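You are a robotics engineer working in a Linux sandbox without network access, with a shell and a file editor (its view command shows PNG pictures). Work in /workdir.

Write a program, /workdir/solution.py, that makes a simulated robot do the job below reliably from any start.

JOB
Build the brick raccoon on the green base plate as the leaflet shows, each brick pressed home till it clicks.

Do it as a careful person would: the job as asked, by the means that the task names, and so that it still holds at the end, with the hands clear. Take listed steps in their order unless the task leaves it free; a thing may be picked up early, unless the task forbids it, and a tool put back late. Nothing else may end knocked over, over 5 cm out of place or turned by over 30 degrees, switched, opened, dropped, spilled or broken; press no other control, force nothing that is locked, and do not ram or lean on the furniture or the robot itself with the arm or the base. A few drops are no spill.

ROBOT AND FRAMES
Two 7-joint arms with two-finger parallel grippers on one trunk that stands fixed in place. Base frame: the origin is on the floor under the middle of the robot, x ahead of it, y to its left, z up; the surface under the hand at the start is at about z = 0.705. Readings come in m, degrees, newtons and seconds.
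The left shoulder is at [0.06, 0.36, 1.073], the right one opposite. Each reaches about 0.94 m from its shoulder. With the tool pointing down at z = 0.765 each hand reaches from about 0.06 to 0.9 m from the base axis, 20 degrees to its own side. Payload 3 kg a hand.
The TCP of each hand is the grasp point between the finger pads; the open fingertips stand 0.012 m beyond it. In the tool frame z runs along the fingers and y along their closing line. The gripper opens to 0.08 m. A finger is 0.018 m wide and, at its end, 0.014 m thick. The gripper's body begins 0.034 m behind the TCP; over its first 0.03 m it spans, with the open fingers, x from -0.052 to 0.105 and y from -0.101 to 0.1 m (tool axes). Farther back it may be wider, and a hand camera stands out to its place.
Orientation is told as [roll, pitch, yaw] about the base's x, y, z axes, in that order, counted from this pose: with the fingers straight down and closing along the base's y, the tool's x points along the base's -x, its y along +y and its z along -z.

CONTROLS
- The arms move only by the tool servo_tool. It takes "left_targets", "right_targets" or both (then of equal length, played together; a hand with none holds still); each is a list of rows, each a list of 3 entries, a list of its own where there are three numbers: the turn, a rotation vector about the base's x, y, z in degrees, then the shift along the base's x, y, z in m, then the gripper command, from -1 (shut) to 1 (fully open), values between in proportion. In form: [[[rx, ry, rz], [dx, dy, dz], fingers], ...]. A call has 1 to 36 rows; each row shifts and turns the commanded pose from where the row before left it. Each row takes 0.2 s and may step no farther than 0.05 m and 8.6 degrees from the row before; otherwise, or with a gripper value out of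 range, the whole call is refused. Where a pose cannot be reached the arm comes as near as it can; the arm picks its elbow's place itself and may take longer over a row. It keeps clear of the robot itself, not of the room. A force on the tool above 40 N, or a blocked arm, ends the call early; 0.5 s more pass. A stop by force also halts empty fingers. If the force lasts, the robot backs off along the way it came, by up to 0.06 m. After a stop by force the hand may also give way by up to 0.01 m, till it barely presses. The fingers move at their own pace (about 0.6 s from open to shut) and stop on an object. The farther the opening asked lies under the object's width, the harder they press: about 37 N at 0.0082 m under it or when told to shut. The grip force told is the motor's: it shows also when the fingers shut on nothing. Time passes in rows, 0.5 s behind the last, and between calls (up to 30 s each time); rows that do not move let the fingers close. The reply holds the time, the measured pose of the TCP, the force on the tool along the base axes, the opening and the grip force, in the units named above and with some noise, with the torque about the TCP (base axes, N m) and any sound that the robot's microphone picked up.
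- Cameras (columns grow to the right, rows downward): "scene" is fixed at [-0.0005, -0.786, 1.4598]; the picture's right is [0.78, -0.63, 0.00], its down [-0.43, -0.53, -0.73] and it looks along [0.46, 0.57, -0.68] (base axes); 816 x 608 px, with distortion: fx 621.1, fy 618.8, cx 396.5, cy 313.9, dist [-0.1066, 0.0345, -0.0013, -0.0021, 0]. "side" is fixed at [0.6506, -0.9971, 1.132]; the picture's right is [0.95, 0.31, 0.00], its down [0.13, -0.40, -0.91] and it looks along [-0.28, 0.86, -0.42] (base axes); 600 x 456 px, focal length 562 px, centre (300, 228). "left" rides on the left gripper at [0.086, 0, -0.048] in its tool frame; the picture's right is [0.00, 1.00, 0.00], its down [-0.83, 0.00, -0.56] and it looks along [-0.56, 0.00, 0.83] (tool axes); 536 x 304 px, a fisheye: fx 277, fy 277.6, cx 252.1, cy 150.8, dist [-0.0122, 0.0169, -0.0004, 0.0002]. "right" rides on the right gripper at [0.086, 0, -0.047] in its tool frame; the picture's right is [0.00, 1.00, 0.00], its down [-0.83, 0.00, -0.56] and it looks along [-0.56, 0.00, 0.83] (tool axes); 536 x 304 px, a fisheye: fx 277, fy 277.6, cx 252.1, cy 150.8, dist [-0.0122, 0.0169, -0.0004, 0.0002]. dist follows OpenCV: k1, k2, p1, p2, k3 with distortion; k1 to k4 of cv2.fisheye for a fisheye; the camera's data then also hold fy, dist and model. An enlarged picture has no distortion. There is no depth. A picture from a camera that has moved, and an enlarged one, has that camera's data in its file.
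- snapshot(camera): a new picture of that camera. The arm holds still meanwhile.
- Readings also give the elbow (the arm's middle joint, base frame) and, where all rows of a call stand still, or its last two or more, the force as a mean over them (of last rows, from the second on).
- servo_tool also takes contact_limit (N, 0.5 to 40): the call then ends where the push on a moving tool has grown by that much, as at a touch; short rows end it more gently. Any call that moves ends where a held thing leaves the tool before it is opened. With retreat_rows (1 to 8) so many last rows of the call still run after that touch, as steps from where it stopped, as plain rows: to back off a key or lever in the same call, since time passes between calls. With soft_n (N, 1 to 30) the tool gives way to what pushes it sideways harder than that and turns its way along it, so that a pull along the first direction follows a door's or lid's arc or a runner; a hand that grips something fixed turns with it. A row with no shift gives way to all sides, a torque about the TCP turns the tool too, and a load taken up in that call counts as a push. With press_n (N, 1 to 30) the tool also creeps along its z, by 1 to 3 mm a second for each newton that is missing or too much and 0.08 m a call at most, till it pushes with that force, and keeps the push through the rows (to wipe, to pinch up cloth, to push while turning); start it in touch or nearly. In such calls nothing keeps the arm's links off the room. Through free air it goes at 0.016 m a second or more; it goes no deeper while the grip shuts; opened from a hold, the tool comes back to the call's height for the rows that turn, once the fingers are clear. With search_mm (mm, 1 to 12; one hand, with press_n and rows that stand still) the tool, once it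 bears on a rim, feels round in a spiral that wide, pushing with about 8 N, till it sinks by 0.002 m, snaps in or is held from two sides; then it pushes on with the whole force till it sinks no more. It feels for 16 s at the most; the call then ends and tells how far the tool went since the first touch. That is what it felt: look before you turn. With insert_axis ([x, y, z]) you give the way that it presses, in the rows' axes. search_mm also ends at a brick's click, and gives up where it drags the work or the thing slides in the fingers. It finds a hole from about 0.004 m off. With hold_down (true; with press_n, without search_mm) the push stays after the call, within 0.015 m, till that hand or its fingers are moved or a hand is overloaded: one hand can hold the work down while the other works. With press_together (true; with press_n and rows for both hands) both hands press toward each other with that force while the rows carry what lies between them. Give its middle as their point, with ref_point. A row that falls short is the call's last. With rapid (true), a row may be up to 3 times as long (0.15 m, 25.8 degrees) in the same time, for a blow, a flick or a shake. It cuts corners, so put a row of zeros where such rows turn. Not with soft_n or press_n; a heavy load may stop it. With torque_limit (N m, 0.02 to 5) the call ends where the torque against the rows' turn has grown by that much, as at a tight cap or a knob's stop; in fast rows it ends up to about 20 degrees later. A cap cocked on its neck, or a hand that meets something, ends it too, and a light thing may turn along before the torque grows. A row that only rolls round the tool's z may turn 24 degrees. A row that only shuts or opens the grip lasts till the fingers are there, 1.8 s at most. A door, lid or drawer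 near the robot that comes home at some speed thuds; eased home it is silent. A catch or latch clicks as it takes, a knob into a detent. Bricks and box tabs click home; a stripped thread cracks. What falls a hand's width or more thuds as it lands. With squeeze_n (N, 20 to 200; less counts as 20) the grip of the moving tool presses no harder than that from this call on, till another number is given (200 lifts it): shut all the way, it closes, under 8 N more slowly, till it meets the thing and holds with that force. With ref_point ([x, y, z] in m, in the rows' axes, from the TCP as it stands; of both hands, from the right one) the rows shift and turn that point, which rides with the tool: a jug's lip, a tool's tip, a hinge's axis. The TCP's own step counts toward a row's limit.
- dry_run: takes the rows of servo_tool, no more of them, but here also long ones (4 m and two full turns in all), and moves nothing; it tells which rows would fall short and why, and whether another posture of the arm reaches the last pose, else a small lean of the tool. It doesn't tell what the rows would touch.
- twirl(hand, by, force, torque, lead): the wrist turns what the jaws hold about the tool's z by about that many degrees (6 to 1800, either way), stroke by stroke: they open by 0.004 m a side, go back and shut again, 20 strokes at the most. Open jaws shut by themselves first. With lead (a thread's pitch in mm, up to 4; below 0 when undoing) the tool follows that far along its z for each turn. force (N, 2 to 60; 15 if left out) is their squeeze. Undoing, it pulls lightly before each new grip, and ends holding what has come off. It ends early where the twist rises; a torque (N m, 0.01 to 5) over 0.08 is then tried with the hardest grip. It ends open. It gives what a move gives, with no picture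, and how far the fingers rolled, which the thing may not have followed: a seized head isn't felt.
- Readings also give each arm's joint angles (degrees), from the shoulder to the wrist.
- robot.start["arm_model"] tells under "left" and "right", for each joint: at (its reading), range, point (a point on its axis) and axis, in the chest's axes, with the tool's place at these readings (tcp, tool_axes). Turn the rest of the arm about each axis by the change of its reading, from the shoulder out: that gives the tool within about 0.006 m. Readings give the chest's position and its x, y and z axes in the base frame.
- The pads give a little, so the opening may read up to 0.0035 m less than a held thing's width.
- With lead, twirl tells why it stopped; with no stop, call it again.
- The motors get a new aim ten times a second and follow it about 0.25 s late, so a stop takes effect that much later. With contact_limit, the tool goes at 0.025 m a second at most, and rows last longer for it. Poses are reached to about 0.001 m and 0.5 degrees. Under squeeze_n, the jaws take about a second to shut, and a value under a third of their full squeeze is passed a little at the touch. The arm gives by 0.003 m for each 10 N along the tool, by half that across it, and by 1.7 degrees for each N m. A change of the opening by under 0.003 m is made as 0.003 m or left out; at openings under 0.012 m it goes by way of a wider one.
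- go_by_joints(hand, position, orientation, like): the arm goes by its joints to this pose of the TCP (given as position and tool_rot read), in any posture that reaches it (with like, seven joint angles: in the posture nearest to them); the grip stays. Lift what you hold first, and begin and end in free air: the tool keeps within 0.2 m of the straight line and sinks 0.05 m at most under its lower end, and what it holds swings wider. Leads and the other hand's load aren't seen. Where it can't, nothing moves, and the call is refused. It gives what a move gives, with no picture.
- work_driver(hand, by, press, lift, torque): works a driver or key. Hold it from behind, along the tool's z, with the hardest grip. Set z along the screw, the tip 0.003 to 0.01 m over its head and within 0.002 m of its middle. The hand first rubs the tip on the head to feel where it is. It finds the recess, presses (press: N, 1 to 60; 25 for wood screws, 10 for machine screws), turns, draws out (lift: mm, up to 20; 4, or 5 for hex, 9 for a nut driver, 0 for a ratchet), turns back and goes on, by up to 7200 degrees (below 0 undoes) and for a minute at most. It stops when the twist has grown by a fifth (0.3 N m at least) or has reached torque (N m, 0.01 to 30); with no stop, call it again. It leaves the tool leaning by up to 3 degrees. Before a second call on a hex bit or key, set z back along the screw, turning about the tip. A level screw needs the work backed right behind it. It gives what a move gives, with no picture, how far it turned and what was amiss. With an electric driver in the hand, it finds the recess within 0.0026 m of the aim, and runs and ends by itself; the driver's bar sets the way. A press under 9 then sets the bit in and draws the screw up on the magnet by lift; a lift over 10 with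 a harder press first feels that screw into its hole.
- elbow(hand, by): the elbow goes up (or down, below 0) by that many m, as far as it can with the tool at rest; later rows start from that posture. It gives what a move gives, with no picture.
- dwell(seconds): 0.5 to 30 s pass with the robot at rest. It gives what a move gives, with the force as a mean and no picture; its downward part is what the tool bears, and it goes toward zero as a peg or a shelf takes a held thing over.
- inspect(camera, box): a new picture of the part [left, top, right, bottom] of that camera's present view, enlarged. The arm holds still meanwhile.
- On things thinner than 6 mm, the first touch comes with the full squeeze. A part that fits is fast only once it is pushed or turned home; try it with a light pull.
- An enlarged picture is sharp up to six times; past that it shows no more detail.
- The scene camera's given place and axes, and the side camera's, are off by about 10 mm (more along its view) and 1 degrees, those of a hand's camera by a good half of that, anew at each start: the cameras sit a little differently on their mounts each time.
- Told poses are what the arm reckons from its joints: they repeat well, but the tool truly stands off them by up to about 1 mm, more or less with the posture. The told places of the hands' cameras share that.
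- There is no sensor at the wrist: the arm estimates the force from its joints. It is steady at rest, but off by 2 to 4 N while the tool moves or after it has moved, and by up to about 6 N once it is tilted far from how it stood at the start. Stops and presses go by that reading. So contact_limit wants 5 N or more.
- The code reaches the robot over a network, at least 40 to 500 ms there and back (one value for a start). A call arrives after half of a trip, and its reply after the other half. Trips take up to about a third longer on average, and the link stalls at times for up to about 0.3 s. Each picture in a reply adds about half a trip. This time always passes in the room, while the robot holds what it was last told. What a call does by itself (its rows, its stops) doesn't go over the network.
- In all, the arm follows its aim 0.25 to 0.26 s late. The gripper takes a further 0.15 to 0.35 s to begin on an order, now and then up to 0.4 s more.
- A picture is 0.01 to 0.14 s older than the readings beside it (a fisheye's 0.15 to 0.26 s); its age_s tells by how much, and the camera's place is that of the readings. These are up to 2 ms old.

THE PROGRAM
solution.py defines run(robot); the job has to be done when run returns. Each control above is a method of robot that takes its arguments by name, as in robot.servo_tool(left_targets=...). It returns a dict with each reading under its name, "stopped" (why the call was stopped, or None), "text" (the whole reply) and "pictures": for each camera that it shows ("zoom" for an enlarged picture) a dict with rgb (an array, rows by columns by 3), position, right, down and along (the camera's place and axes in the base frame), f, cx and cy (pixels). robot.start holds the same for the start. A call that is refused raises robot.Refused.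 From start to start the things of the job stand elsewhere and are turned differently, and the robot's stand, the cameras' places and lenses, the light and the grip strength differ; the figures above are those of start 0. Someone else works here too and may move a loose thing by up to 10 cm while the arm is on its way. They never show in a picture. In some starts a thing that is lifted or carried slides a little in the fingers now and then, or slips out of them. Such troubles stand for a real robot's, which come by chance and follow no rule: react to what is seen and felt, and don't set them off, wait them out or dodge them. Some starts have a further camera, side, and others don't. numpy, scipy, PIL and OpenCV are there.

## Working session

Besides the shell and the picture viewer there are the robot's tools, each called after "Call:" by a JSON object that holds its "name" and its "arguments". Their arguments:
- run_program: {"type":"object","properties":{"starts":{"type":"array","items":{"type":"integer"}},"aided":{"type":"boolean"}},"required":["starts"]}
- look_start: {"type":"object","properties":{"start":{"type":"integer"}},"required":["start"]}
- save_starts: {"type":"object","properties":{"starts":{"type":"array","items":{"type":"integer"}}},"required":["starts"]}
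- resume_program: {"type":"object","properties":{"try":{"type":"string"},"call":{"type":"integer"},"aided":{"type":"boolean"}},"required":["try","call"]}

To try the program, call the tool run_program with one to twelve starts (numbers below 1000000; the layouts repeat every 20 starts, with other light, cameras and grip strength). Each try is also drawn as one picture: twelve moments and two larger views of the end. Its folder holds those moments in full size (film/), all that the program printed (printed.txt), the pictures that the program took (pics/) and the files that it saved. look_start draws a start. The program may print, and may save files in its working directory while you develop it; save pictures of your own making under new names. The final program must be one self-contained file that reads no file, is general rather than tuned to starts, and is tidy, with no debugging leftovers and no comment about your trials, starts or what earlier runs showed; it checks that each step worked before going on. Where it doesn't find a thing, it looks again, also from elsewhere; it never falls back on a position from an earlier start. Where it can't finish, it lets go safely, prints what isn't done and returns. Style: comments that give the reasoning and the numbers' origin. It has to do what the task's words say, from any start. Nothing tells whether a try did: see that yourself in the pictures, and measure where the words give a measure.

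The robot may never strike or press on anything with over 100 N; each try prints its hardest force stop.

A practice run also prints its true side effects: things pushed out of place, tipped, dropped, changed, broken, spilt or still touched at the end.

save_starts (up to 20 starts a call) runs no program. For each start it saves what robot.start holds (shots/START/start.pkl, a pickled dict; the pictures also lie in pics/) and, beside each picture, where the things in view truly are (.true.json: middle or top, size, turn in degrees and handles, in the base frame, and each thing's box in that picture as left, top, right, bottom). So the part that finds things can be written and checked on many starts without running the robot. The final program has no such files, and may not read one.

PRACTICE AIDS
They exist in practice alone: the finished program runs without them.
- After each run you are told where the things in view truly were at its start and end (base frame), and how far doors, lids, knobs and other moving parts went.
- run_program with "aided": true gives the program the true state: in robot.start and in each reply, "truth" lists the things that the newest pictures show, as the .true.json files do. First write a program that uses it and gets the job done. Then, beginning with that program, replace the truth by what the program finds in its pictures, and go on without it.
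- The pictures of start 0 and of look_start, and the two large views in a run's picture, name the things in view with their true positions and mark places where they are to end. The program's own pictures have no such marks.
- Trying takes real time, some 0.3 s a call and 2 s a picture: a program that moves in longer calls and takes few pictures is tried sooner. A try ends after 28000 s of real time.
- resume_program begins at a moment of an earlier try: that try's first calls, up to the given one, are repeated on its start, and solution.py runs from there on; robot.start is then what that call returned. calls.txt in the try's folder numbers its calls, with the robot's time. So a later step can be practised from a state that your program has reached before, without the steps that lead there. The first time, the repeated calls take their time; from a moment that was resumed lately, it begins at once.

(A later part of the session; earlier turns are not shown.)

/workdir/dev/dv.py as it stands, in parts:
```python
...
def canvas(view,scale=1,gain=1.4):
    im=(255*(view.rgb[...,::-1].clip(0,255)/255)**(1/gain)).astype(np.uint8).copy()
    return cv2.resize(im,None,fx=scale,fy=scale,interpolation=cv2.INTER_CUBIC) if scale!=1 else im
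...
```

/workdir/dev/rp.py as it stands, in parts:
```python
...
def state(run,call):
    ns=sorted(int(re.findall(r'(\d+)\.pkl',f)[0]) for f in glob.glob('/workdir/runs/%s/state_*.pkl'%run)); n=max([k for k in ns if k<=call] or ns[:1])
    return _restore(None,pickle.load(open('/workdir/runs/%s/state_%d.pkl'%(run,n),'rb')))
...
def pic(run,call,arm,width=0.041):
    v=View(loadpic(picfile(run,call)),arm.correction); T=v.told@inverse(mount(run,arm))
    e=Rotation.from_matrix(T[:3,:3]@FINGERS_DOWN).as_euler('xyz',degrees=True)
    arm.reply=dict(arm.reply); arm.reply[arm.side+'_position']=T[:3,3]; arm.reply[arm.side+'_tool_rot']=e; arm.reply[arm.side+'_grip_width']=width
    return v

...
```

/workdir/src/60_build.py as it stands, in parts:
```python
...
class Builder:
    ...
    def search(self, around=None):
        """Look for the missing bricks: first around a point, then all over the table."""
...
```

```bash
cd /workdir && cat src/50_plan.py; cat dev/dbg.py; cat mk.sh; cat dev/ed.py dev/res.py dev/rp.py dev/dv.py dev/show.sh
```

```text
TIP = 12 * MM           # the fingertips stand so far beyond the TCP
HOVER = 30 * MM         # a brick this far over its seat clears the studs of its neighbours by 6 mm
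RELEASE = 7 * MM        # the fingers open by this much to let go


@functools.lru_cache(None)
def hand_points(opening):
    """Points on the hand's underside, in the tool frame. The sizes are from pictures of one hand taken by the other."""
    half = opening / 2
    patches = [(-0.0095, 0.0095, sign * half, sign * (half + 0.0155), TIP, 0.005) for sign in (1, -1)]        # pads
    patches += [(-0.011, 0.011, sign * half, sign * (half + 0.027), -0.012, 0.011) for sign in (1, -1)]      # knuckles
    patches += [(-0.03, 0.03, -0.102, 0.102, -0.034, 0.02),         # housing
                (-0.052, 0.105, -0.022, 0.022, -0.036, 0.022),      # camera, and the plug on the other side
                (-0.055, 0.055, -0.06, 0.06, -0.1, 0.03)]           # wrist
    return np.array([(x, y, z) for x0, x1, y0, y1, z, step in patches
                     for x in np.linspace(x0, x1, int(np.ceil(abs(x1 - x0) / step)) + 1)
                     for y in np.linspace(y0, y1, int(np.ceil(abs(y1 - y0) / step)) + 1)])


# A way to hold a brick: the TCP's pose in the brick's frame. Only a firm grip is fit to press with.
Grip = collections.namedtuple("Grip", "pose width cost firm")


def upright_grips(shape):
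    """Fingertips 7.5 mm over a brick's underside pass the studs it is pressed onto. At 10.8 mm they pass the rim
    beside a brick in a tray, at 15.8 mm beside one on the table. A slope's low lip takes them at 2.5 mm."""
    grips = []
    for quarter in range(4):
        along, across = SHAPES[shape].high[[quarter % 2, 1 - quarter % 2]]
        lipped = shape == "slope" and quarter % 2
        offsets = np.arange(-int(along / (6 * MM)), int(along / (6 * MM)) + 1) * 5 * MM
        for tips, offset in itertools.product([2.5 * MM] if lipped else [7.5 * MM, 10.8 * MM, 15.8 * MM], offsets):
            T = pose(yaw=90 * quarter) @ tool_pose((offset, 0, tips + TIP))
            on_roof = shape == "slope" and not lipped and T[0, 3] > (12 * MM - tips) * 1.3 + 5 * MM
            if across < 0.03 and not on_roof:
                cost = abs(tips - 7.5 * MM) / (3 * MM) + abs(offset) / (8 * MM)
                grips.append(Grip(T, round(2 * (across + BEVEL), 4), cost, offset == 0 and 7 * MM < tips < 11 * MM))
    return sorted(grips, key=lambda grip: grip.cost)


GRIPS = {shape: upright_grips(shape) for shape in QUARTERS}


class Move:
    """An arm takes a brick by a grip and brings it to `goal`: its slot, or (slot None) a free spot."""

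    def __init__(self, arm, brick, grip, opening, cost, goal=None, slot=None):
        self.arm, self.brick, self.grip, self.opening = arm, brick, grip, opening
        self.cost, self.goal, self.slot = cost, goal, slot

    def to(self, goal, cost, slot=None):
        return Move(self.arm, self.brick, self.grip, self.opening, self.cost + cost, goal, slot)


def cheapest(moves):
    return min(moves, key=lambda move: move.cost, default=None)


class Planner:
    """Chooses the brick, the arm and the grip. Costs count about one for each millimetre of room that is lacking."""

    def __init__(self, scene, arms):
        self.scene, self.arms = scene, arms

    def strain(self, arm, tool, points):
        """What speaks against this pose: a stretched arm, a wound-up wrist, the leaflet or toys near the hand."""
        near = clearance(points, self.scene.clutter)
        return (max(0.0, 0.04 - arm.slack(tool)) / 0.01 + max(0.0, abs(arm.twist(tool)) - 110) / 20
                + 3 * max(0.0, -arm.sign * tool[1, 3]) + max(0.0, 0.01 - near) / (1.5 * MM))

    def holds(self, brick, boxes, firm_only=False):
        """The moves that get hold of a brick among the boxes, easiest grips first."""
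        boxes = boxes[level_gaps(brick.middle[None], boxes)[0] < 0.17]
        for grip in GRIPS[brick.shape]:
            tool = brick.pose @ grip.pose
            arms = [arm for arm in self.arms if arm.reaches(tool)]
            if not arms or firm_only and not grip.firm:
                continue
            # The fingers open as far as leaves equal room inside and outside of them.
            room, opening = max((min(gap, clearance(carry(tool, hand_points(grip.width + 2 * gap)), boxes)), grip.width + 2 * gap)
                                for gap in (2 * MM, 3 * MM, 4.5 * MM))
            if room > 1.3 * MM:
                for arm in arms:
                    strain = self.strain(arm, tool, carry(tool, hand_points(opening)))
                    yield Move(arm, brick, grip, opening, grip.cost + max(0.0, 3.3 - room / MM) * 2 + strain)

    def landing(self, move, goal, boxes):
        """The cost of letting go of the move's brick at this pose, or None if the hand can't get there."""
        tool = goal @ move.grip.pose
        if not move.arm.reaches(tool):
            return None
        points = carry(tool, hand_points(move.grip.width + RELEASE))
        return self.strain(move.arm, tool, points) if clearance(points, boxes) > 1.5 * MM else None

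    def others(self, *bricks):
        return [other for other in self.scene.loose if other not in bricks]

    def seatings(self, move, slot, boxes):
        """The ways in which a held brick goes into the slot."""
        for quarter in range(0, 4, QUARTERS[slot.shape]):
            goal = self.scene.plate @ slot.pose @ pose(yaw=90 * quarter)
            cost = self.landing(move, goal, boxes)
            if cost is not None:
                yield move.to(goal, cost, slot)

    def direct(self, brick, slot, boxes):
        return cheapest(seating for move in self.holds(brick, boxes, True) for seating in self.seatings(move, slot, boxes))

    def spots(self, brick, near, boxes):
        """Free places for the brick, nearest first. All lie between the trays' outer corners, so on the table."""
        scene = self.scene
        corners = [carry(T, lattice(1, 1, step=1) * np.append(TRAY_HALF, 0)) for T in scene.trays]
        corners = np.vstack(corners + [[other.middle for other in scene.loose + [brick]], [scene.plate[:3, 3]]])
        outline = cv2.convexHull(corners[:, :2].astype(np.float32))
        grid = level_grid(scene.plate[:3, 3], (0.3, 0.6), 0.015, scene.table).reshape(-1, 3)
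        grid = grid[level_gaps(grid, np.vstack([boxes, scene.clutter])).min(1) > norm(brick.solid.high[:2]) + 12 * MM]
        grid = [spot for spot in grid if cv2.pointPolygonTest(outline, (spot[0], spot[1]), True) > 0.02]
        return sorted((np.append(spot[:2], scene.floor_at(spot)) for spot in grid), key=lambda spot: norm(spot - near))

    def shift(self, brick, serves, moves=None):
        """A move that sets the brick down where `serves(brick there, boxes)` holds."""
        boxes = self.scene.boxes(self.others(brick))
        moves = sorted(self.holds(brick, boxes) if moves is None else moves, key=lambda move: move.cost)
        moves = [move for arm in self.arms for move in [m for m in moves if m.arm is arm][:4]]
        spots = self.spots(brick, 0.5 * (brick.middle + self.scene.plate[:3, 3]), boxes) if moves else []
        best, tried = None, []
        for spot in spots:
            if any(norm(spot - other) < 0.04 for other in tried):
                continue
            tried.append(spot)
            for yaw in (0, 45, -45, 90, -90, 135, -135, 180):
                there = Brick(brick.shape, pose(spot, yaw=yaw_of(brick.pose) + yaw), 1, 0, 0)
                costs = [self.landing(move, there.pose, boxes) for move in moves]
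                move = cheapest(m.to(there.pose, c + abs(yaw) / 180 + len(tried) / 4) for m, c in zip(moves, costs) if c is not None)
                if move and (best is None or move.cost < best.cost):
                    after = serves(there, boxes)
                    if after and (best is None or move.cost + after.cost < best.cost):
                        best = move.to(move.goal, after.cost)
            if best and best.cost < min(move.cost for move in moves) + len(tried) / 4 + 1.5:
                break
        return best

    def stays_handy(self, brick, boxes):
        """A hold that the brick will still offer beside the finished raccoon."""
        finished = np.vstack([boxes, self.scene.boxes([], RACCOON)])
        return cheapest(self.holds(brick, finished, True))

    def free_up(self, bricks, serves):
        """A move that sets one of the bricks down where it serves, or else takes a neighbour out of its way."""
        move = cheapest(filter(None, (self.shift(brick, serves) for brick in bricks)))
        pairs = [(brick, other) for brick in bricks for other in self.others(brick) if norm(other.middle - brick.middle) < 0.11]
        pairs.sort(key=lambda pair: (not any(self.holds(pair[0], self.scene.boxes(self.others(*pair)))),
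                                     norm(pair[0].middle - pair[1].middle)))
        for _, other in pairs:
            move = move or self.shift(other, self.stays_handy)
        return move

    def next_move(self, slot):
        """The next move toward filling the slot, or None."""
        scene = self.scene
        bricks = [brick for brick in scene.loose if (brick.colour, brick.shape) == (slot.colour, slot.shape)]
        directs = [move for move in (self.direct(brick, slot, scene.boxes(self.others(brick))) for brick in bricks) if move]
        # Once the building has grown by this brick, the hand may not get down beside it any more.
        now, grown = scene.boxes([]), scene.boxes([], scene.built + [slot])
        for brick in scene.loose:
            if norm(brick.middle - scene.plate[:3, 3]) < 0.2 and any(self.holds(brick, now)) and not any(self.holds(brick, grown)):
                move = cheapest(move for move in directs if move.brick is brick) or self.free_up([brick], self.stays_handy)
                if move:
                    return move
        # Bricks near the plate go first for the same reason.
        move = min(directs, key=lambda move: move.cost + 10 * min(norm(move.brick.middle - scene.plate[:3, 3]), 0.25), default=None)
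        if move and move.cost < 12:
            return move
        detour = self.free_up(bricks, lambda there, boxes: self.direct(there, slot, boxes))
        return detour if detour and (move is None or detour.cost + 6 < move.cost) else move

    def thumb(self, slot, offset, active):
        """The arm and the pose in which its shut fingertips stand on a built brick's studs, or None."""
        studs = self.scene.plate @ slot.pose @ pose(slot.solid.studs.mean(0) + [offset, 0, 0])
        boxes, choices = self.scene.boxes(), []
        for quarter, arm in itertools.product(range(4), self.arms):
            tool = studs @ tool_pose((0, 0, TIP + MM), 90 * quarter)      # by touch, they reach 1 mm farther
            points = carry(tool, hand_points(SHUT))
            if arm.reaches(tool) and clearance(points + 2 * MM * UP, boxes) > 2.5 * MM:
                turning = abs(arm.twist(tool) - arm.twist(arm.tool)) / 180
                choices.append((self.strain(arm, tool, points) + turning + 2 * (arm is not active), arm, tool))
        return min(choices, key=lambda choice: choice[0])[1:] if choices else None

    def face(self):
        """The plate looks the same turned half round; build the way round that is easier on the arms."""
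        def effort(plate):
            tools = [[plate @ slot.pose @ pose(yaw=-yaw_of(slot.pose) + half) @ GRIPS["2x2"][0].pose for half in (0, 180)]
                     for slot in RACCOON]
            return sum(min(self.strain(arm, tool, carry(tool, hand_points(0.04))) + 10 * (not arm.reaches(tool)) for tool in pair)
                       for pair in tools for arm in self.arms)
        self.scene.plate = min((self.scene.plate, self.scene.plate @ pose(yaw=180)), key=effort)

    def route(self, arm, goal, load):
        """Poses of a way to the goal that keeps as low as the things on the table allow.

        load: points of what the hand holds, in the tool frame. The hand turns on the way, or before it sets out,
        or short of the goal, whichever keeps it lowest.
        """
        scene, start = self.scene, arm.aim
        points = np.vstack([hand_points(round(max(arm.width, arm.opening), 3)), load])
        boxes = scene.boxes()
        short = pose(unit((arm.shoulder - goal[:3, 3]) * [1, 1, 0]) * 0.07) @ goal
        ways = []
        for stops in ([goal], [pose(start[:3, 3], goal[:3, :3]), goal], [short, goal]):
            way = [start]
            for stop in stops:
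                way += arm.between(way[-1], stop, 0.035)
            heights = []
            for T in way:
                hand = carry(T, points)
                lacking = [scene.table + 0.035 - hand[:, 2].min(), 0.0]
                for group, beside, over in ((boxes, 0.02, 5 * MM), (scene.clutter, 0.0, 0.0)):
                    lacking.append(np.where(level_gaps(hand, group) < beside, group[:, 5] + over - hand[:, 2:], 0).max(initial=0))
                heights.append(T[2, 3] + max(lacking))
            count = np.arange(len(way))
            heights = (np.array(heights) - 0.03 * (np.abs(count - count[:, None]) - 1).clip(0)).max(1)
            ways.append((heights.max() + 0.002 * len(way), [pose(np.append(T[:2, 3], z), T[:3, :3]) for T, z in zip(way, heights)]))
        way = min(ways, key=lambda item: item[0])[1]
        return arm.between(start, way[0], 0.035) + way[1:] + arm.between(way[-1], goal, 0.035)


# ---- development only
import pickle,time,traceback
np.set_printoptions(precision=4,suppress=True,linewidth=200)
_LOG=open('log.txt','w'); _N=[0,0.0]; _REC=[]
def log(*a):
    print('[%d %.0fs]'%tuple(_N),*a,file=_LOG,flush=True)
def _p(T): return '(%.4f %.4f %.4f y%.1f)'%(*T[:3,3],yaw_of(T))
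def _extra(r): return ' | '.join(l for l in r['text'].split('\n') if not l.startswith(('left_','right_','chest','time','left joints','right joints','picture','truth')) and l.strip())[:420]
class Spy:
    def __init__(s,robot): s.r=robot; s.start=robot.start; s.Refused=robot.Refused
    def __getattr__(s,name):
        def call(**k):
            r=getattr(s.r,name)(**k); _N[0]+=1; _N[1]=r.get('time',_N[1])
            if name=='servo_tool':
                side='left' if 'left_targets' in k else 'right'; o={a:b for a,b in k.items() if 'targets' not in a}; e=_extra(r)
                if e and e!='heard: click' and not e.startswith('stops so far') or '|' in e: log('  servo',side,len(k[side+'_targets']),o,'pos',r[side+'_position'],'F',r[side+'_ft_force'],'w',r[side+'_grip_width'],e)
            elif name!='inspect' or 'heard' in r['text']: log('  ',name,k,[int(a) for a in r.get(k.get('hand','')+'_joint angles',[])],r.get(k.get('hand','')+'_position'),_extra(r))
            return r
        return call
def _wrap(cls,name,after):
    f=getattr(cls,name) if cls else globals()[name]
    def g(*a,**k):
        t=time.process_time(); r=f(*a,**k); after(r,time.process_time()-t,*a,**k); return r
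    if cls: setattr(cls,name,g)
    else: globals()[name]=g
def _rel(T): return '%s mm rot %s'%((T[:3,3]*1000).round(2),turn_vector(T[:3,:3]).round(2))
_wrap(Builder,'calibrate',lambda r,t,s,arm: log('cal',arm.side,_rel(arm.correction),_p(s.scene.plate)))
_wrap(Builder,'survey',lambda r,t,s: log('survey',len(s.scene.loose),'missing',s.scene.missing(),'trays',[_p(T) for T in s.scene.trays],'plate',_p(s.scene.plate),'cpu %.0f'%t))
_wrap(Planner,'next_move',lambda m,t,s,slot: log('PLAN',slot,'->',m and (m.arm.side,m.brick.colour,m.brick.shape,_p(m.brick.pose),'grip',(m.grip.pose[:3,3]*1000).round(1).tolist(),'open %.0f'%(m.opening*1000),'cost %.1f'%m.cost,'slot' if m.slot else 'SHIFT '+_p(m.goal)),'cpu %.1f'%t))
_wrap(Scene,'notice',lambda r,t,s,*a: log('  notice',[(b.colour,b.shape,round(b.quality,2),round(b.shades[0],2))+(() if b.upright else ('TIPPED',)) for b in r[0]],'patches',len(r[1]),'missing',s.missing(),'cpu %.1f'%t))
_wrap(Scene,'track',lambda f,t,s,*a,**k: log('  track',k,f and ('q %.2f'%f.quality,_p(f.pose),'tilt',turn_vector(f.pose[:3,:3]@turn(UP,-yaw_of(f.pose)))[:2].round(2).tolist(),'last %.2f'%f.of(f.part==len(s.built))),'cpu %.1f'%t))
_wrap(None,'held_pose',lambda f,t,view,arm,shape,exp,bl: log('  held q %.2f'%f.quality,_rel(inverse(arm.tool)@f.pose@inverse(exp)@arm.tool),'cpu %.1f'%t))
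_wrap(Builder,'pick',lambda r,t,s,m: log('  pick',r,'w',m.arm.width))
_TR=[]
def _pr(r,t,s,arm,tool,*a,**k):
    log('  PRESS',r.clicked,'taken' if r.taken else 'BLOCKED',s.held and s.held.shape,'at (%.1f %.1f)'%tuple(carry(inverse(tool),r.touch)[:2]*1000),' '.join('%.1f|%.0f'%((T-tool)[2,3]*1000,F[2]) for T,F in _TR),'drift (%.1f %.1f)'%tuple((inverse(tool)@arm.tool)[:2,3]*1000))
_wrap(Builder,'press',_pr)
_wrap(Builder,'thumb',lambda r,t,s,slot: log('  THUMB',slot,r))
_wrap(Builder,'finish',lambda r,t,s,*a: log('  finish',r,'joined',s.link.joined,'built',len(s.scene.built),'' if r and s.link.joined==len(s.scene.built) else 'DOUBT'))
_wrap(Builder,'firm_up',lambda r,t,s,*a: log('FIRM done',s.link.joined,len(s.scene.built)))
_wrap(Builder,'put_aside',lambda r,t,s,*a: log('REGRIP put aside'))
_wrap(Builder,'take_aim',lambda r,t,s,*a: s.hanging and log('  HANGING'))
_wrap(Builder,'lost',lambda r,t,s,*a: log('LOST handled'))
_wrap(Builder,'search',lambda r,t,s,*a: log('SEARCH done, missing',s.scene.missing()))
_wrap(Builder,'find_building',lambda r,t,s,*a: log('FOUND building',_p(s.scene.plate)))
_run=run
def run(robot):
    try: _run(Spy(robot))
    except Exception:
        log(traceback.format_exc()); print(traceback.format_exc()[-600:])
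def _dump(b):
    sc=b.scene
    def br(x): return x and dict(x.__dict__,solid=None)
    arms=[{k:(dict(v,rgb=np.zeros(v['rgb'].shape[:2]+(0,))) if k=='lens' else v) for k,v in a.__dict__.items() if k not in('link','reply')} for a in b.arms]
    extra={k:v for k,v in b.__dict__.items() if k not in ('robot','arms','active','scene','planner','held','fresh') and isinstance(v,(int,float,bool,np.ndarray,str))}
    pickle.dump(dict(arms=arms,replies=[{k:v for k,v in a.reply.items() if k!='pictures'} for a in b.arms],active=b.active and b.active.side,held=br(b.held),extra=extra,
        scene=dict(plate=sc.plate,table=sc.table,trays=sc.trays,clutter=sc.clutter),loose=[br(x) for x in sc.loose],built=[RACCOON.index(s) for s in sc.built]),open('state_%d.pkl'%_N[0],'wb'))
def _restore(robot,d):
    b=object.__new__(Builder); b.link=Link(robot) if robot else None; b.arms=[]
    def br(x):
        if not x: return None
        o=object.__new__(Brick); o.__dict__.update(x); o.solid=SHAPES[o.shape]; return o
    for a,r in zip(d['arms'],d['replies']):
        o=object.__new__(Arm); o.__dict__.update(a); o.link=b.link; o.reply=r; b.arms.append(o)
    b.active={a.side:a for a in b.arms}.get(d['active']); b.held=br(d['held']); b.fresh=[]; b.__dict__.update(d['extra'])
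    sc=b.scene=Scene(d['scene']['plate']); sc.__dict__.update(d['scene']); sc.loose=[br(x) for x in d['loose']]
    sc.count_built(len(d['built'])); b.move=None; b.hanging=False
    if b.link: b.link.sounds['click']=len(d['built'])
    b.planner=Planner(sc,b.arms); return b
def _before(cls,name,pre):
    f=getattr(cls,name)
    def g(*a,**k): pre(*a,**k); return f(*a,**k)
    setattr(cls,name,g)
_before(Builder,'fill',lambda s,slot: (_dump(s),log('== FILL',slot)))
_VLOG=open('verbose.txt','w')
_before(Builder,'press',lambda *a,**k: _TR.clear())
def _fl(r,t,s,poses,**k):
    _TR.append((s.tool,s.force))
    print('[%d %.0fs]'%tuple(_N),s.side,len(poses),k,'tool',(s.tool[:3,3]*1000).round(2),'aim-tool',((s.aim-s.tool)[:3,3]*1000).round(2),turn_vector(s.aim[:3,:3]@s.tool[:3,:3].T).round(2),'F',s.force,'w',s.width,r,'J',s.link.joined,file=_VLOG,flush=True)
_wrap(Arm,'follow',_fl)
#!/bin/bash
cd /workdir; cat src/*.py "$@" > solution.py; python -c "import ast;ast.parse(open('solution.py').read())" && wc -l solution.py
def sub(path,a,b,count=1):
    t=open(path).read(); assert a in t,(path,a[:60]); open(path,'w').write(t.replace(a,b,count))
def between(path,a,b,new):
    t=open(path).read(); i=t.index(a); j=t.index(b,i) if b else len(t); open(path,'w').write(t[:i]+new+t[j:])
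A='/workdir/src/40_arm.py'; P='/workdir/src/50_plan.py'; B='/workdir/src/60_build.py'; S='/workdir/src/30_scene.py'; D='/workdir/dev/dbg.py'
# usage: res.py RUN CALL [experiment.py]  -> solution.py that resumes from the saved state
import sys,base64,glob,zlib
run,call=sys.argv[1:3]
src=''.join(open(f).read() for f in sorted(glob.glob('/workdir/src/*.py')))+open('/workdir/dev/dbg.py').read()
blob=base64.b64encode(zlib.compress(open('/workdir/runs/%s/state_%s.pkl'%(run,call),'rb').read())).decode()
src+='''
import base64,zlib
_STATE=pickle.loads(zlib.decompress(base64.b64decode("%s")))
_N[0]=%s
def experiment(b): b.build()
'''%(blob,call)
if len(sys.argv)>3: src+=open(sys.argv[3]).read()
src+='''
def run(robot):
    try: experiment(_restore(Spy(robot),_STATE))
    except Exception:
        log(traceback.format_exc()); print(traceback.format_exc()[-600:])
'''
open('/workdir/solution.py','w').write(src)
# replay helpers: state(run,call) -> builder ; pic(run,call,arm) -> view taken by that call
from dv import *
import os,re
_cwd=os.getcwd(); os.makedirs('/tmp/rp',exist_ok=True); os.chdir('/tmp/rp')
_d=open('/workdir/dev/dbg.py').read(); exec(_d[_d.index('def _restore'):_d.index('def _before')]); exec(_d[_d.index('def _p(T)'):_d.index('def _extra')]); exec(_d[_d.index('def _rel'):_d.index("_wrap(Builder,'calibrate'")])
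os.chdir(_cwd)
def state(run,call):
    ns=sorted(int(re.findall(r'(\d+)\.pkl',f)[0]) for f in glob.glob('/workdir/runs/%s/state_*.pkl'%run)); n=max([k for k in ns if k<=call] or ns[:1])
    return _restore(None,pickle.load(open('/workdir/runs/%s/state_%d.pkl'%(run,n),'rb')))
def picfile(run,call):
    calls=[int(l.split()[0]) for l in open('/workdir/runs/%s/calls.txt'%run) if 'inspect' in l]
    fs=sorted(glob.glob('/workdir/runs/%s/pics/*zoom.png'%run),key=lambda f:int(f.split('/')[-1].split('_')[0]))
    return fs[calls.index(call)-len(calls)]
def pic(run,call,arm,width=0.041):
    v=View(loadpic(picfile(run,call)),arm.correction); T=v.told@inverse(mount(run,arm))
    e=Rotation.from_matrix(T[:3,:3]@FINGERS_DOWN).as_euler('xyz',degrees=True)
    arm.reply=dict(arm.reply); arm.reply[arm.side+'_position']=T[:3,3]; arm.reply[arm.side+'_tool_rot']=e; arm.reply[arm.side+'_grip_width']=width
    return v

def mount(run,arm):
    if hasattr(arm,'mount'): return arm.mount
    d=pickle.load(open('/workdir/shots/%s/start.pkl'%run.split('start')[1],'rb')); r,p,y=d[arm.side+'_tool_rot']
    arm.mount=inverse(tool_pose(d[arm.side+'_position'],y,p,r))@camera_pose(d['pictures'][arm.side]); return arm.mount
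import sys,glob,pickle,json,time
sys.path.insert(0,'/workdir/dev')
def load(upto=99):
    src=''.join(open(f).read() for f in sorted(glob.glob('/workdir/src/*.py')) if int(f.split('/')[-1][:2])<=upto)
    open('/tmp/_sol.py','w').write(src)
    return compile(src,'/tmp/_sol.py','exec')
exec(load())
from mont import mont
np.set_printoptions(precision=4,suppress=True,linewidth=160)
def canvas(view,scale=1,gain=1.4):
    im=(255*(view.rgb[...,::-1].clip(0,255)/255)**(1/gain)).astype(np.uint8).copy()
    return cv2.resize(im,None,fx=scale,fy=scale,interpolation=cv2.INTER_CUBIC) if scale!=1 else im
def draw(im,view,model,T,col=(0,0,255),blockers=(),scale=1):
    k=model.seen(T,view,blockers); px=view.project(carry(T,model.points[k]))
    for p in px: cv2.circle(im,tuple(int(v) for v in np.round(((p+.5)*scale-.5)*16)),int(12*scale**.5),col,-1,cv2.LINE_AA,4)
    return im
def loadpic(path):
    p=json.load(open(path.replace('.png','.json'))); p['rgb']=cv2.imread(path)[...,::-1].copy(); return p
#!/bin/bash
cd /workdir; awk -F'[][ ]' -v a=$2 -v b=$3 '$2>=a && $2<=b' runs/$1/log.txt runs/$1/verbose.txt | sort -s -t'[' -k2,2n | sed -e 's/  */ /g' -e 's/ cpu [0-9.]*//' -e "s/{'pushing': True}/P/" -e 's/ w 0.03.. True//' | cut -c1-${4:-200}
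```

```bash
cd /workdir && ls runs | tail -30; cat dev/sum.py; grep -n "held q" runs/023_start11*/log.txt | awk '{ if ($0 ~ /rot/) print }' | python3 -c "
import sys,re
for l in sys.stdin:
    m=re.search(r'rot \[([^\]]*)\]',l); v=[float(x) for x in m.group(1).split()]
    if abs(v[1])>1.5: print(l.strip()[:160])
"
```

```text
014_start2
015_start2
015_start5
016_start2
016_start5
017_start2
018_start2
019_start2
019_start5
020_start0
020_start1
020_start2
020_start3
020_start4
020_start5
021_start106
021_start107
021_start108
021_start109
021_start110
021_start111
022_start108
023_start112
023_start113
023_start114
023_start115
023_start116
023_start117
023_start118
023_start119
# usage: sum.py RUNPREFIX -> digest of each try's log
import sys,re,glob
for d in sorted(glob.glob('/workdir/runs/%s*'%sys.argv[1])):
    t=open(d+'/log.txt').read(); P=re.findall(r'PRESS (\w+) (\w+) (\w+) at \((.*?)\) (.*) drift',t)
    fm=lambda p:max(float(x.split('|')[1]) for x in p[4].split())
    print('==',d.split('/')[-1],'fills',t.count('== FILL'),'clicks',sum(p[0]=='True' for p in P),'blocked',sum(p[1]=='BLOCKED' for p in P),'taken-noclick',sum(p[0]=='False' and p[1]=='taken' for p in P),'shifts',t.count('SHIFT')//2,'elbow',t.count(' elbow '),'|',open(d+'/printed.txt').read().strip()[-300:])
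    if len(sys.argv)>2: print('   F',[(p[2],int(fm(p))) for p in P if p[0]=='True'])
    for l in t.split('\n'):
        l=re.sub(r' \| stops so far: \d+, the hardest at \d+ N|stops so far: \d+, the hardest at \d+ N( \| )?','',l)
        if ' elbow ' not in l and re.search(r'pop|thud|LOST|FOUND|pick False|Traceback|Error|stopped|out of reach|track .*None|TIPPED|SEARCH|PRESS False taken|FIRM|REGRIP|-> None|slid|DOUBT|THUMB|HANGING|go_by',l): print('   ',re.sub(' +',' ',l)[:230])
        m=re.search(r'held q (\S+) \[(.*?)\] mm rot \[(.*?)\]',l)
        if m:
            a=[float(x) for x in m[2].split()]; r=[float(x) for x in m[3].split()]
            if float(m[1])<0.6 or max(map(abs,a))>2.2 or abs(r[1])>1: print('   ',re.sub(' +',' ',l)[:120])
runs/023_start114/log.txt:214:[396 695s]   held q 0.89 [-1.36 -0.54  1.71] mm rot [ 0.01  4.12 -0.02] cpu 0.2
runs/023_start115/log.txt:274:[481 973s]   held q 0.86 [ 0.5   0.22 -0.91] mm rot [-0.   -4.12  0.01] cpu 0.2
runs/023_start117/log.txt:280:[521 947s]   held q 0.83 [ 0.65  0.2  -0.47] mm rot [-0.   -4.34  0.01] cpu 0.2
runs/023_start118/log.txt:92:[174 304s]   held q 0.58 [0.47 0.05 0.77] mm rot [ 0.01  3.57 -0.01] cpu 0.3
runs/023_start118/log.txt:146:[264 458s]   held q 0.73 [-1.23  0.25 -0.34] mm rot [-0.    1.82  0.01] cpu 0.2
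runs/023_start118/log.txt:258:[525 850s]   held q 0.74 [ 0.63 -0.35 -0.28] mm rot [-0.   -3.59  0.01] cpu 0.2
runs/023_start119/log.txt:126:[248 440s]   held q 0.77 [-0.98  0.2  -0.33] mm rot [ 0.    2.11 -0.  ] cpu 0.2
```

```bash
cd /workdir && dev/show.sh 023_start117 510 580 230
```

```text
[510 924s] left 2 {} tool [593.7 20. 866.2] aim-tool [ 0. -0.06 0. ] [ 0.02 -0.06 0. ] F [-1.7 -0.1 0. ] J 19
[511 926s] left 3 {} tool [593.4 20. 896.4] aim-tool [ 0.19 -0.04 -0.13] [ 0.02 -0.04 0. ] F [ 0.3 -1.2 -1.5] J 19
[512 926s] track {} ('q 0.76', '(0.6112 -0.0245 0.7063 y-67.6)', 'tilt', [0.07, 0.31], 'last 0.75')
[512 926s] finish True joined 19 built 19 
[512 926s] == FILL step 9: black slope at stud +1
[512 926s] PLAN step 9: black slope at stud +1 -> ('left', 'black', 'slope', '(0.4220 0.4962 0.7052 y151.1)', 'grip', [0.0, 0.0, 19.5], 'open 41', 'cost 0.1', 'slot')
[513 932s] left 19 {} tool [422. 495.8 815.3] aim-tool [-0.02 0.26 -0.4 ] [-0.06 0.03 0.01] F [-1. -1.4 -2.4] w 0.0418 True J 19
[514 932s] notice [('black', 'slope', 0.77, 0.32)] patches 0 missing 0
[514 932s] PLAN step 9: black slope at stud +1 -> ('left', 'black', 'slope', '(0.4229 0.4958 0.7049 y151.5)', 'grip', [0.0, 0.0, 19.5], 'open 41', 'cost 0.1', 'slot')
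[515 935s] left 6 {} tool [423.4 495.3 750.2] aim-tool [-0.33 0.3 -0.2 ] [ 0. 0. -0.08] F [ 0.8 -0.1 0.2] w 0.0418 True J 19
[516 937s] left 2 {'contact_limit': 9} tool [423.5 495.2 724.9] aim-tool [-0.39 0.36 -0.33] [ 0. 0. -0.08] F [0.1 0.1 0.7] w 0.0418 True J 19
[517 939s] pick True w 0.0306
[517 939s] left 2 {} tool [423.5 495.3 724.9] aim-tool [-0.26 0.17 -0.22] [ 0. 0. -0.05] F [0.1 0.2 0.7] J 19
[518 944s] left 20 {} tool [617.1 -40.3 895.1] aim-tool [0.13 0.66 0.28] [ 0.08 -0.04 -0.09] F [ 0.7 -0.6 -1.8] J 19
[519 944s] held q 0.81 [ 0.83 -0.08 -0.37] mm rot [-0. -0. 0.01]
[519 944s] track {} ('q 0.83', '(0.6110 -0.0242 0.7064 y-67.7)', 'tilt', [0.04, 0.24], 'last 0.73')
[520 947s] left 3 {'contact_limit': 8} tool [617.8 -40. 873.2] aim-tool [ 0.13 0.1 -0.03] [ 0.08 -0.03 -0.14] F [-0.9 -0.2 0.6] J 19
[521 947s] held q 0.83 [ 0.65 0.2 -0.47] mm rot [-0. -4.34 0.01]
[521 947s] track {} ('q 0.77', '(0.6119 -0.0245 0.7063 y-67.8)', 'tilt', [-0.02, 0.06], 'last 0.67')
[522 950s] left 2 {} tool [618.1 -40.5 871.4] aim-tool [ 0.28 -0.11 -0.17] [-0.2 0.06 0.03] F [-0.9 -1.3 1. ] J 19
[523 951s] left 2 {} tool [619.2 -41.5 871. ] aim-tool [-0.44 0.54 0.09] [ 0.14 -0.08 0.01] F [-0.3 -0.2 0.3] J 19
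[524 952s] left 2 {} tool [618.2 -40.8 870.8] aim-tool [0.21 0.08 0.22] [ 0.07 -0.11 0.01] F [ 0.3 -0.9 -1. ] J 19
[525 953s] left 2 {} tool [618.3 -40.8 870.8] aim-tool [0.15 0.08 0.22] [ 0.07 -0.11 0.01] F [ 0.5 -0.8 -1.1] J 19
[526 954s] left 3 P tool [618.8 -41.1 868.6] aim-tool [-0.41 0.53 -2.97] [-0.22 0.13 0.05] F [-1.8 -2. 4.6] J 19
[527 955s] left 2 P tool [618.7 -41.1 868.4] aim-tool [-0.31 0.53 -4.97] [-0.17 0.26 0.05] F [-0.7 -1.2 7.4] J 19
[528 956s] left 2 P tool [618.6 -41.4 867.2] aim-tool [-0.45 1. -5.97] [-0.17 0.26 0.05] F [-2.9 0.3 8.8] J 19
[529 957s] left 2 P tool [618.7 -41.3 867.2] aim-tool [-0.67 0.98 -8.17] [-0.04 0.2 0.05] F [-5. 0.3 12.3] J 19
[530 958s] left 2 P tool [618.8 -41.4 867.1] aim-tool [ -1.02 1.27 -10.27] [0.06 0.24 0.05] F [-5.2 2.5 16. ] J 19
[531 959s] left 2 P tool [618.7 -41.4 867.1] aim-tool [ -1.17 1.45 -12.47] [0.24 0.32 0.05] F [-5.6 0.7 18.6] J 19
[532 960s] left 2 P tool [618.7 -41.5 867. ] aim-tool [ -1.43 1.73 -14.57] [0.37 0.26 0.14] F [-6.7 1.6 22.2] J 19
[533 962s] left 2 P tool [618.8 -41.4 866.9] aim-tool [ -1.78 1.81 -16.67] [0.69 0.28 0.13] F [-6.2 1.7 27. ] J 19
[534 963s] left 2 P tool [618.7 -41.6 866.8] aim-tool [ -1.81 2.1 -17.77] [0.78 0.32 0.13] F [-6.9 2. 28.5] J 19
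[535 964s] servo left 2 {} pos [0.6189, -0.0425, 0.8665] F [-6.1, 1.0, 30.7] w 0.0306 heard: pop, pop
[535 964s] left 2 P tool [618.9 -42.5 866.5] aim-tool [ -2.14 3.1 -18.67] [0.84 0.45 0.04] F [-6.1 1. 30.7] J 17
[536 965s] left 2 P tool [619. -42.7 866.4] aim-tool [ -2.34 3.37 -19.77] [0.89 0.58 0.04] F [-5.5 0.3 31.5] J 17
[537 966s] servo left 2 {} pos [0.6194, -0.0435, 0.8659] F [-5.0, 0.7, 32.5] w 0.0306 heard: click, pop, pop
[537 966s] left 2 P tool [619.4 -43.5 865.9] aim-tool [ -2.87 4.27 -20.47] [1.08 0.66 0.04] F [-5. 0.7 32.5] J 16
[538 968s] PRESS True taken slope at (-0.3 0.1) 3.0|5 2.8|7 1.6|9 1.6|12 1.5|16 1.5|19 1.4|22 1.3|27 1.2|28 0.9|31 0.8|32 0.3|32 0.3|-2 drift (-3.0 -0.2)
[538 968s] left 5 P tool [619.5 -43.5 865.9] aim-tool [-0.1 0. 0. ] [0.09 0.04 0. ] F [-0.6 0.2 -1.7] J 16
[539 969s] left 2 {} tool [619.4 -43.5 865.8] aim-tool [0. 0. 0.06] [0.06 0.02 0. ] F [ 1.1 -1.3 -0.1] J 16
[540 970s] left 3 {} tool [619.3 -43.6 896. ] aim-tool [ 0.06 0.07 -0.09] [0.04 0.02 0. ] F [-0.9 1. -4.1] J 16
[541 970s] track {} ('q 0.70', '(0.6111 -0.0257 0.7055 y-68.1)', 'tilt', [0.96, 0.23], 'last 0.71')
[541 970s] finish True joined 16 built 20 DOUBT
[542 974s] left 6 {} tool [620. -47.9 890.3] aim-tool [ 0.02 -0.02 0.08] [-0.16 0.22 -0.2 ] F [-0.1 -0.9 -0.9] w 0.0 True J 16
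[543 975s] left 4 P tool [620.2 -48. 882.6] aim-tool [-0.59 0.38 -0.17] [0.19 0.07 0.19] F [ 1.7 -1.3 -2.2] w 0.0 True J 16
[544 976s] left 2 P tool [620.1 -47.9 882. ] aim-tool [-0.07 -0.03 -1.77] [0.19 0.07 0.19] F [ 0.1 -1.4 2. ] w 0.0 True J 16
[545 977s] left 2 P tool [620.3 -48. 882. ] aim-tool [-0.27 0.07 -3.97] [0.15 0.17 0.19] F [-1.1 -0.6 5.8] w 0.0 True J 16
[546 978s] left 2 P tool [620.5 -48.2 882. ] aim-tool [-0.71 0.44 -6.17] [0.3 0.33 0.19] F [ 1.1 -1.2 8.4] w 0.0 True J 16
[547 979s] left 2 P tool [620.5 -48.2 881.9] aim-tool [-0.94 0.61 -8.27] [0.33 0.24 0.19] F [-1.2 0.6 12. ] w 0.0 True J 16
[548 980s] left 2 P tool [620.5 -48.2 881.9] aim-tool [ -1.17 0.78 -10.47] [0.39 0.37 0.19] F [-2.5 1.3 15.8] w 0.0 True J 16
[549 982s] left 2 P tool [620.5 -48.2 881.8] aim-tool [ -1.41 0.95 -12.57] [0.48 0.41 0.19] F [-1.6 0.7 20.2] w 0.0 True J 16
[550 982s] left 2 P tool [621.2 -48.3 881.6] aim-tool [ -2.33 1.22 -14.57] [0.58 0.45 0.19] F [-3. 0.8 22.7] w 0.0 True J 16
[551 984s] left 2 P tool [621.2 -48.3 881.6] aim-tool [ -2.55 1.37 -16.77] [0.63 0.58 0.19] F [-1.9 1.3 26. ] w 0.0 True J 16
[552 985s] left 2 P tool [621.2 -48.3 881.6] aim-tool [ -2.68 1.47 -17.97] [0.72 0.61 0.19] F [-2.6 1.8 27.9] w 0.0 True J 16
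[553 986s] left 2 P tool [621.3 -48.4 881.6] aim-tool [ -2.91 1.66 -19.17] [0.72 0.61 0.19] F [-3.1 2.1 29.5] w 0.0 True J 16
[554 987s] left 2 P tool [621.9 -49.5 881.4] aim-tool [ -3.64 2.86 -20.17] [0.78 0.74 0.19] F [-3.1 1.4 30.5] w 0.0 True J 16
[555 988s] left 2 P tool [621.9 -49.6 881.4] aim-tool [ -3.75 3.04 -21.37] [0.97 0.82 0.19] F [-2.7 0.4 33.9] w 0.0 True J 16
[556 990s] left 9 P tool [620.1 -47.6 881.8] aim-tool [-0.07 -0.33 -0.4 ] [0.09 0.04 0.19] F [-0.2 -0.5 -1.6] w 0.0 True J 16
[557 992s] PRESS False taken None at (-0.2 0.2) 0.2|-2 -0.4|2 -0.4|6 -0.4|8 -0.5|12 -0.5|16 -0.6|20 -0.8|23 -0.8|26 -0.8|28 -0.8|30 -1.0|30 -1.0|34 -0.6|-2 -0.6|-2 drift (0.3 0.2)
[557 992s] left 2 P tool [620.1 -47.6 881.8] aim-tool [0. 0. 0.] [-0. -0. 0.] F [-0.4 -0.2 -2. ] w 0.0 True J 16
[558 992s] THUMB step 9: black slope at stud +1 False
[558 992s] left 2 {} tool [620.7 -48.2 894. ] aim-tool [-0.39 0.39 -0.13] [-0. -0. 0.07] F [ 0.3 0.4 -2.2] w 0.0 True J 16
[559 995s] left 8 {} tool [590.5 26.8 890.4] aim-tool [-0.2 -0.32 0.02] [0.06 0.02 0.13] F [ 2. -0.6 0. ] w 0.0 True J 16
[560 996s] left 4 P tool [590.6 26.4 886.6] aim-tool [-0.85 0.18 -4.17] [0.24 0.2 0.19] F [-1.2 1.1 7. ] w 0.0 True J 16
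[561 998s] left 2 P tool [591.1 26.5 886.1] aim-tool [-1.17 -0.03 -5.87] [0.24 0.2 0.29] F [-2.5 2.2 10.3] w 0.0 True J 16
[562 999s] left 2 P tool [591.2 27. 885.2] aim-tool [-1.46 -0.41 -7.17] [0.24 0.2 0.19] F [-2.4 3.9 13.2] w 0.0 True J 16
[563 1000s] left 2 P tool [591. 27.2 882.8] aim-tool [-1.41 -0.52 -6.97] [0.33 0.24 0.19] F [-1.8 3.1 11.9] w 0.0 True J 16
[564 1001s] left 2 P tool [590.9 27.3 882.4] aim-tool [-1.29 -0.63 -8.77] [0.43 0.28 0.19] F [-1.7 3.4 16. ] w 0.0 True J 16
[565 1002s] left 2 P tool [591. 27.4 882. ] aim-tool [ -1.59 -0.6 -10.57] [0.39 0.37 0.29] F [-3. 4. 20.3] w 0.0 True J 16
[566 1003s] left 2 P tool [591.2 27.3 882. ] aim-tool [ -1.99 -0.37 -12.77] [0.48 0.41 0.29] F [-4.3 4.7 24.5] w 0.0 True J 16
[567 1004s] left 2 P tool [591.2 27.1 881.8] aim-tool [ -2.24 -0.02 -14.77] [0.54 0.54 0.29] F [-3.3 3.9 26.8] w 0.0 True J 17
[568 1006s] PRESS True taken None at (-0.1 0.4) 4.2|7 3.7|10 2.8|13 0.4|12 -0.0|16 -0.4|20 -0.4|24 -0.6|27 -0.3|0 drift (-0.0 0.9)
[568 1006s] left 4 P tool [591. 26.6 882.1] aim-tool [ 0.2 0.5 -0.3] [-0.11 -0.26 0. ] F [ 0.4 -0.7 0.4] w 0.0 True J 17
[569 1007s] THUMB step 9: black slope at stud -3 True
[569 1007s] left 2 {} tool [590.9 27. 893.6] aim-tool [0.19 0.06 0.13] [-0.1 -0.11 0. ] F [ 0.4 -1.8 -1.6] w 0.0 True J 17
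[570 1009s] left 7 {} tool [605.6 -10.9 871.1] aim-tool [-0.32 0.06 0.08] [ 0.08 -0.04 0.13] F [ 0.4 -1.7 -1.6] w 0.0 True J 17
[571 1010s] left 4 P tool [604.6 -10.9 863.2] aim-tool [0.04 0.41 0.03] [ 0.22 -0.02 0.19] F [ 0.8 2.2 -0.6] w 0.0 True J 17
[572 1011s] left 2 P tool [604.7 -10.9 863.1] aim-tool [ 0.41 0.09 -2.07] [ 0.22 -0.02 0.19] F [0. 2.5 2.3] w 0.0 True J 17
[573 1012s] left 2 P tool [604.9 -11. 863.1] aim-tool [ 0.18 0.21 -4.27] [0.32 0.02 0.19] F [-1.1 3.5 6.1] w 0.0 True J 17
[574 1014s] left 2 P tool [605.3 -11.3 863.1] aim-tool [-0.49 0.69 -6.47] [0.41 0.06 0.19] F [-1. 3.3 11. ] w 0.0 True J 18
[575 1015s] PRESS True taken None at (-0.1 -0.3) -0.0|-1 -0.1|2 -0.1|6 -0.1|11 -0.0|-2 drift (-0.7 0.1)
[575 1015s] left 3 P tool [605.5 -11.4 863.2] aim-tool [-0.2 0.1 -0.1] [-0.24 -0.2 0. ] F [ 1. 1.9 -1.5] w 0.0 True J 18
[576 1016s] THUMB step 8: grey 2x6 at stud -1 True
[576 1016s] THUMB step 7: black 2x2 at stud +1 False
[576 1016s] THUMB step 7: black 2x2 at stud -3 False
[576 1016s] THUMB step 7: grey 2x2 at stud -1 False
[576 1016s] THUMB step 6: white 2x6 at stud -1 False
[576 1016s] THUMB step 5: black slope at stud +4 False
[576 1016s] THUMB step 5: grey slope at stud +1 False
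[576 1016s] THUMB step 5: grey slope at stud -3 False
[576 1016s] THUMB step 5: white 2x2 at stud -1 False
[576 1016s] THUMB step 4: grey 2x2 at stud +4 False
[576 1016s] THUMB step 4: grey 2x2 at stud +1 False
[576 1016s] THUMB step 4: grey 2x2 at stud -3 False
[576 1016s] THUMB step 4: white 2x2 at stud -1 False
[576 1016s] THUMB step 3: black 2x2 at stud +4 False
[576 1016s] THUMB step 3: grey 2x6 at stud -1 False
[576 1016s] THUMB step 2: grey 2x2 at stud +4 False
[576 1016s] THUMB step 2: black 2x3 at stud +1 False
[576 1016s] THUMB step 2: black 2x3 at stud -3 False
[576 1016s] FIRM done 18 20
[576 1016s] left 2 {} tool [605. -11.2 874.8] aim-tool [ 0.19 -0.06 0.19] [-0.18 -0.07 0. ] F [-0.6 -0.1 -1.6] w 0.0 True J 18
[577 1021s] left 19 {} tool [ 419.8 500.2 1049.4] aim-tool [ 0.13 -0.13 0.39] [-0.06 -0.07 -0.06] F [ 1.6 -2.9 -1.7] w 0.0 True J 18
[578 1022s] elbow {'hand': 'left', 'by': 0.2} [0, -28, -19, 149, -11, 58, -12] [0.4201, 0.5005, 1.0501] left hand out of reach, approached as far as the arm can: row 1
```

```bash
cd /workdir && sed -n '518,527p' runs/023_start117/calls.txt | cut -c1-400; cat > /tmp/t1.py <<'EOF'
import sys; sys.path.insert(0,'/workdir/dev')
from rp import *
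ims=[]
for run,calls in (('023_start117',(519,521)),('023_start115',(479,481))):
    b=state(run,calls[0]); 
    arm=b.active
    for c in calls:
        v=pic(run,c,arm,0.0306)
        print(run,c,arm.side,v.rgb.shape,arm.reply[arm.side+'_tool_rot'])
        ims.append(cv2.resize(canvas(v,1,1.8),(700,700)))
cv2.imwrite('/workdir/view/a.png',np.vstack([np.hstack(ims[:2]),np.hstack(ims[2:])]))
EOF
python /tmp/t1.py; grep -n "FILL step 9" -A14 runs/023_start115/log.txt | cut -c1-220
```

```text
518 944.1 s servo_tool
519 944.3 s inspect
520 947.1 s servo_tool
521 947.3 s inspect
522 949.5 s servo_tool
523 950.6 s servo_tool
524 951.6 s servo_tool
525 952.7 s servo_tool
526 954.0 s servo_tool
527 955.0 s servo_tool
023_start117 519 left (536, 536, 3) [ -0.0965  -0.1792 -67.5099]
023_start117 521 left (536, 536, 3) [ -0.0987  -0.1817 -67.4871]
023_start115 479 left (536, 536, 3) [   0.0709   -0.0299 -103.3584]
023_start115 481 left (536, 536, 3) [   0.0645   -0.0162 -103.373 ]
265:[470 942s] == FILL step 9: black slope at stud -3
266-[470 942s] PLAN step 9: black slope at stud -3 -> ('left', 'black', 'slope', '(0.4837 0.3842 0.7090 y-93.6)', 'grip', [0.0, 0.0, 19.5], 'open 41', 'cost 0.9', 'slot') cpu 0.0
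267-[472 952s]    elbow {'hand': 'left', 'by': 0.2} [37, 14, -35, 150, 25, 19, 64] [0.484, 0.3847, 0.8188] left hand out of reach, approached as far as the arm can: row 1
268-[473 952s]   notice [('black', 'slope', 0.91, 0.31), ('black', 'slope', 0.81, 0.2)] patches 0 missing 0 cpu 4.1
269-[473 952s] PLAN step 9: black slope at stud -3 -> ('left', 'black', 'slope', '(0.4831 0.3851 0.7091 y-93.6)', 'grip', [0.0, 0.0, 19.5], 'open 41', 'cost 0.9', 'slot') cpu 0.0
270-[475 960s]    elbow {'hand': 'left', 'by': 0.2} [13, 24, -10, 147, 27, 9, 62] [0.483, 0.3857, 0.7544] left hand out of reach, approached as far as the arm can: row 1
271-[477 963s]   pick True w 0.031
272-[479 970s]   held q 0.80 [ 0.79  0.32 -0.46] mm rot [-0. -0.  0.] cpu 0.2
273-[479 970s]   track {} ('q 0.92', '(0.5311 0.0587 0.7051 y76.8)', 'tilt', [0.08, 0.1], 'last 0.92') cpu 0.6
274-[481 973s]   held q 0.86 [ 0.5   0.22 -0.91] mm rot [-0.   -4.12  0.01] cpu 0.2
275-[481 973s]   track {} ('q 0.93', '(0.5312 0.0584 0.7052 y76.7)', 'tilt', [0.04, 0.14], 'last 0.92') cpu 0.6
276-[487 982s]   PRESS False BLOCKED slope at (0.0 0.3) 5.7|14 5.8|2 drift (-0.0 0.4)
277-[489 984s]   held q 0.83 [ 0.04 -0.15  0.09] mm rot [-0.    0.    0.01] cpu 0.2
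278-[489 984s]   track {} ('q 0.91', '(0.5311 0.0583 0.7050 y76.8)', 'tilt', [0.04, 0.07], 'last 0.89') cpu 0.6
279-[502 1002s]   PRESS False taken slope at (-0.2 -0.1) 3.2|7 2.8|11 1.7|13 1.7|18 1.6|23 1.5|28 1.4|30 1.4|32 1.0|33 1.0|4 1.0|4 drift (-0.1 0.2)
--
311:[553 1075s] == FILL step 9: black slope at stud +1
312-[553 1075s] PLAN step 9: black slope at stud +1 -> ('left', 'black', 'slope', '(0.5558 0.4258 0.7090 y-50.6)', 'grip', [0.0, 0.0, 19.5], 'open 41', 'cost 0.0', 'slot') cpu 0.0
313-[555 1079s]   notice [('black', 'slope', 0.86, 0.29)] patches 0 missing 0 cpu 1.1
314-[555 1079s] PLAN step 9: black slope at stud +1 -> ('left', 'black', 'slope', '(0.5559 0.4244 0.7089 y-50.8)', 'grip', [0.0, 0.0, 19.5], 'open 41', 'cost 0.0', 'slot') cpu 0.0
315-[558 1086s]   pick True w 0.031
316-[560 1090s]   held q 0.93 [ 0.8   0.03 -1.03] mm rot [-0.  0.  0.] cpu 0.2
317-[560 1090s]   track {} ('q 0.74', '(0.5333 0.0571 0.7056 y77.6)', 'tilt', [0.52, 0.37], 'last 0.89') cpu 0.9
318-[562 1094s]   held q 0.91 [ 0.04  0.31 -0.3 ] mm rot [-0.  0.  0.] cpu 0.2
319-[562 1094s]   track {} ('q 0.74', '(0.5332 0.0569 0.7057 y77.7)', 'tilt', [0.51, 0.28], 'last 0.69') cpu 0.9
320-[567 1102s]   servo left 3 {} pos [0.5367, 0.0705, 0.8677] F [-1.2, 2.2, 7.0] w 0.031 heard: click | stops so far: 1, the hardest at 40 N
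321-[570 1106s]   PRESS True taken slope at (-0.1 -0.2) 3.4|7 2.1|9 0.7|11 0.6|0 drift (0.4 -0.0)
322-[573 1108s]   track {} ('q 0.76', '(0.5329 0.0571 0.7053 y77.7)', 'tilt', [0.31, 0.53], 'last 0.74') cpu 1.0
323-[573 1108s]   finish True joined 18 built 20 DOUBT
324-[576 1116s]   servo left 2 {} pos [0.5379, 0.0802, 0.8822] F [-3.4, 0.5, 7.5] w 0.0 heard: click | stops so far: 1, the hardest at 40 N
325-[577 1117s]   PRESS True taken None at (-0.4 -0.0) 0.9|2 0.8|8 0.9|1 drift (-0.4 -0.0)
```

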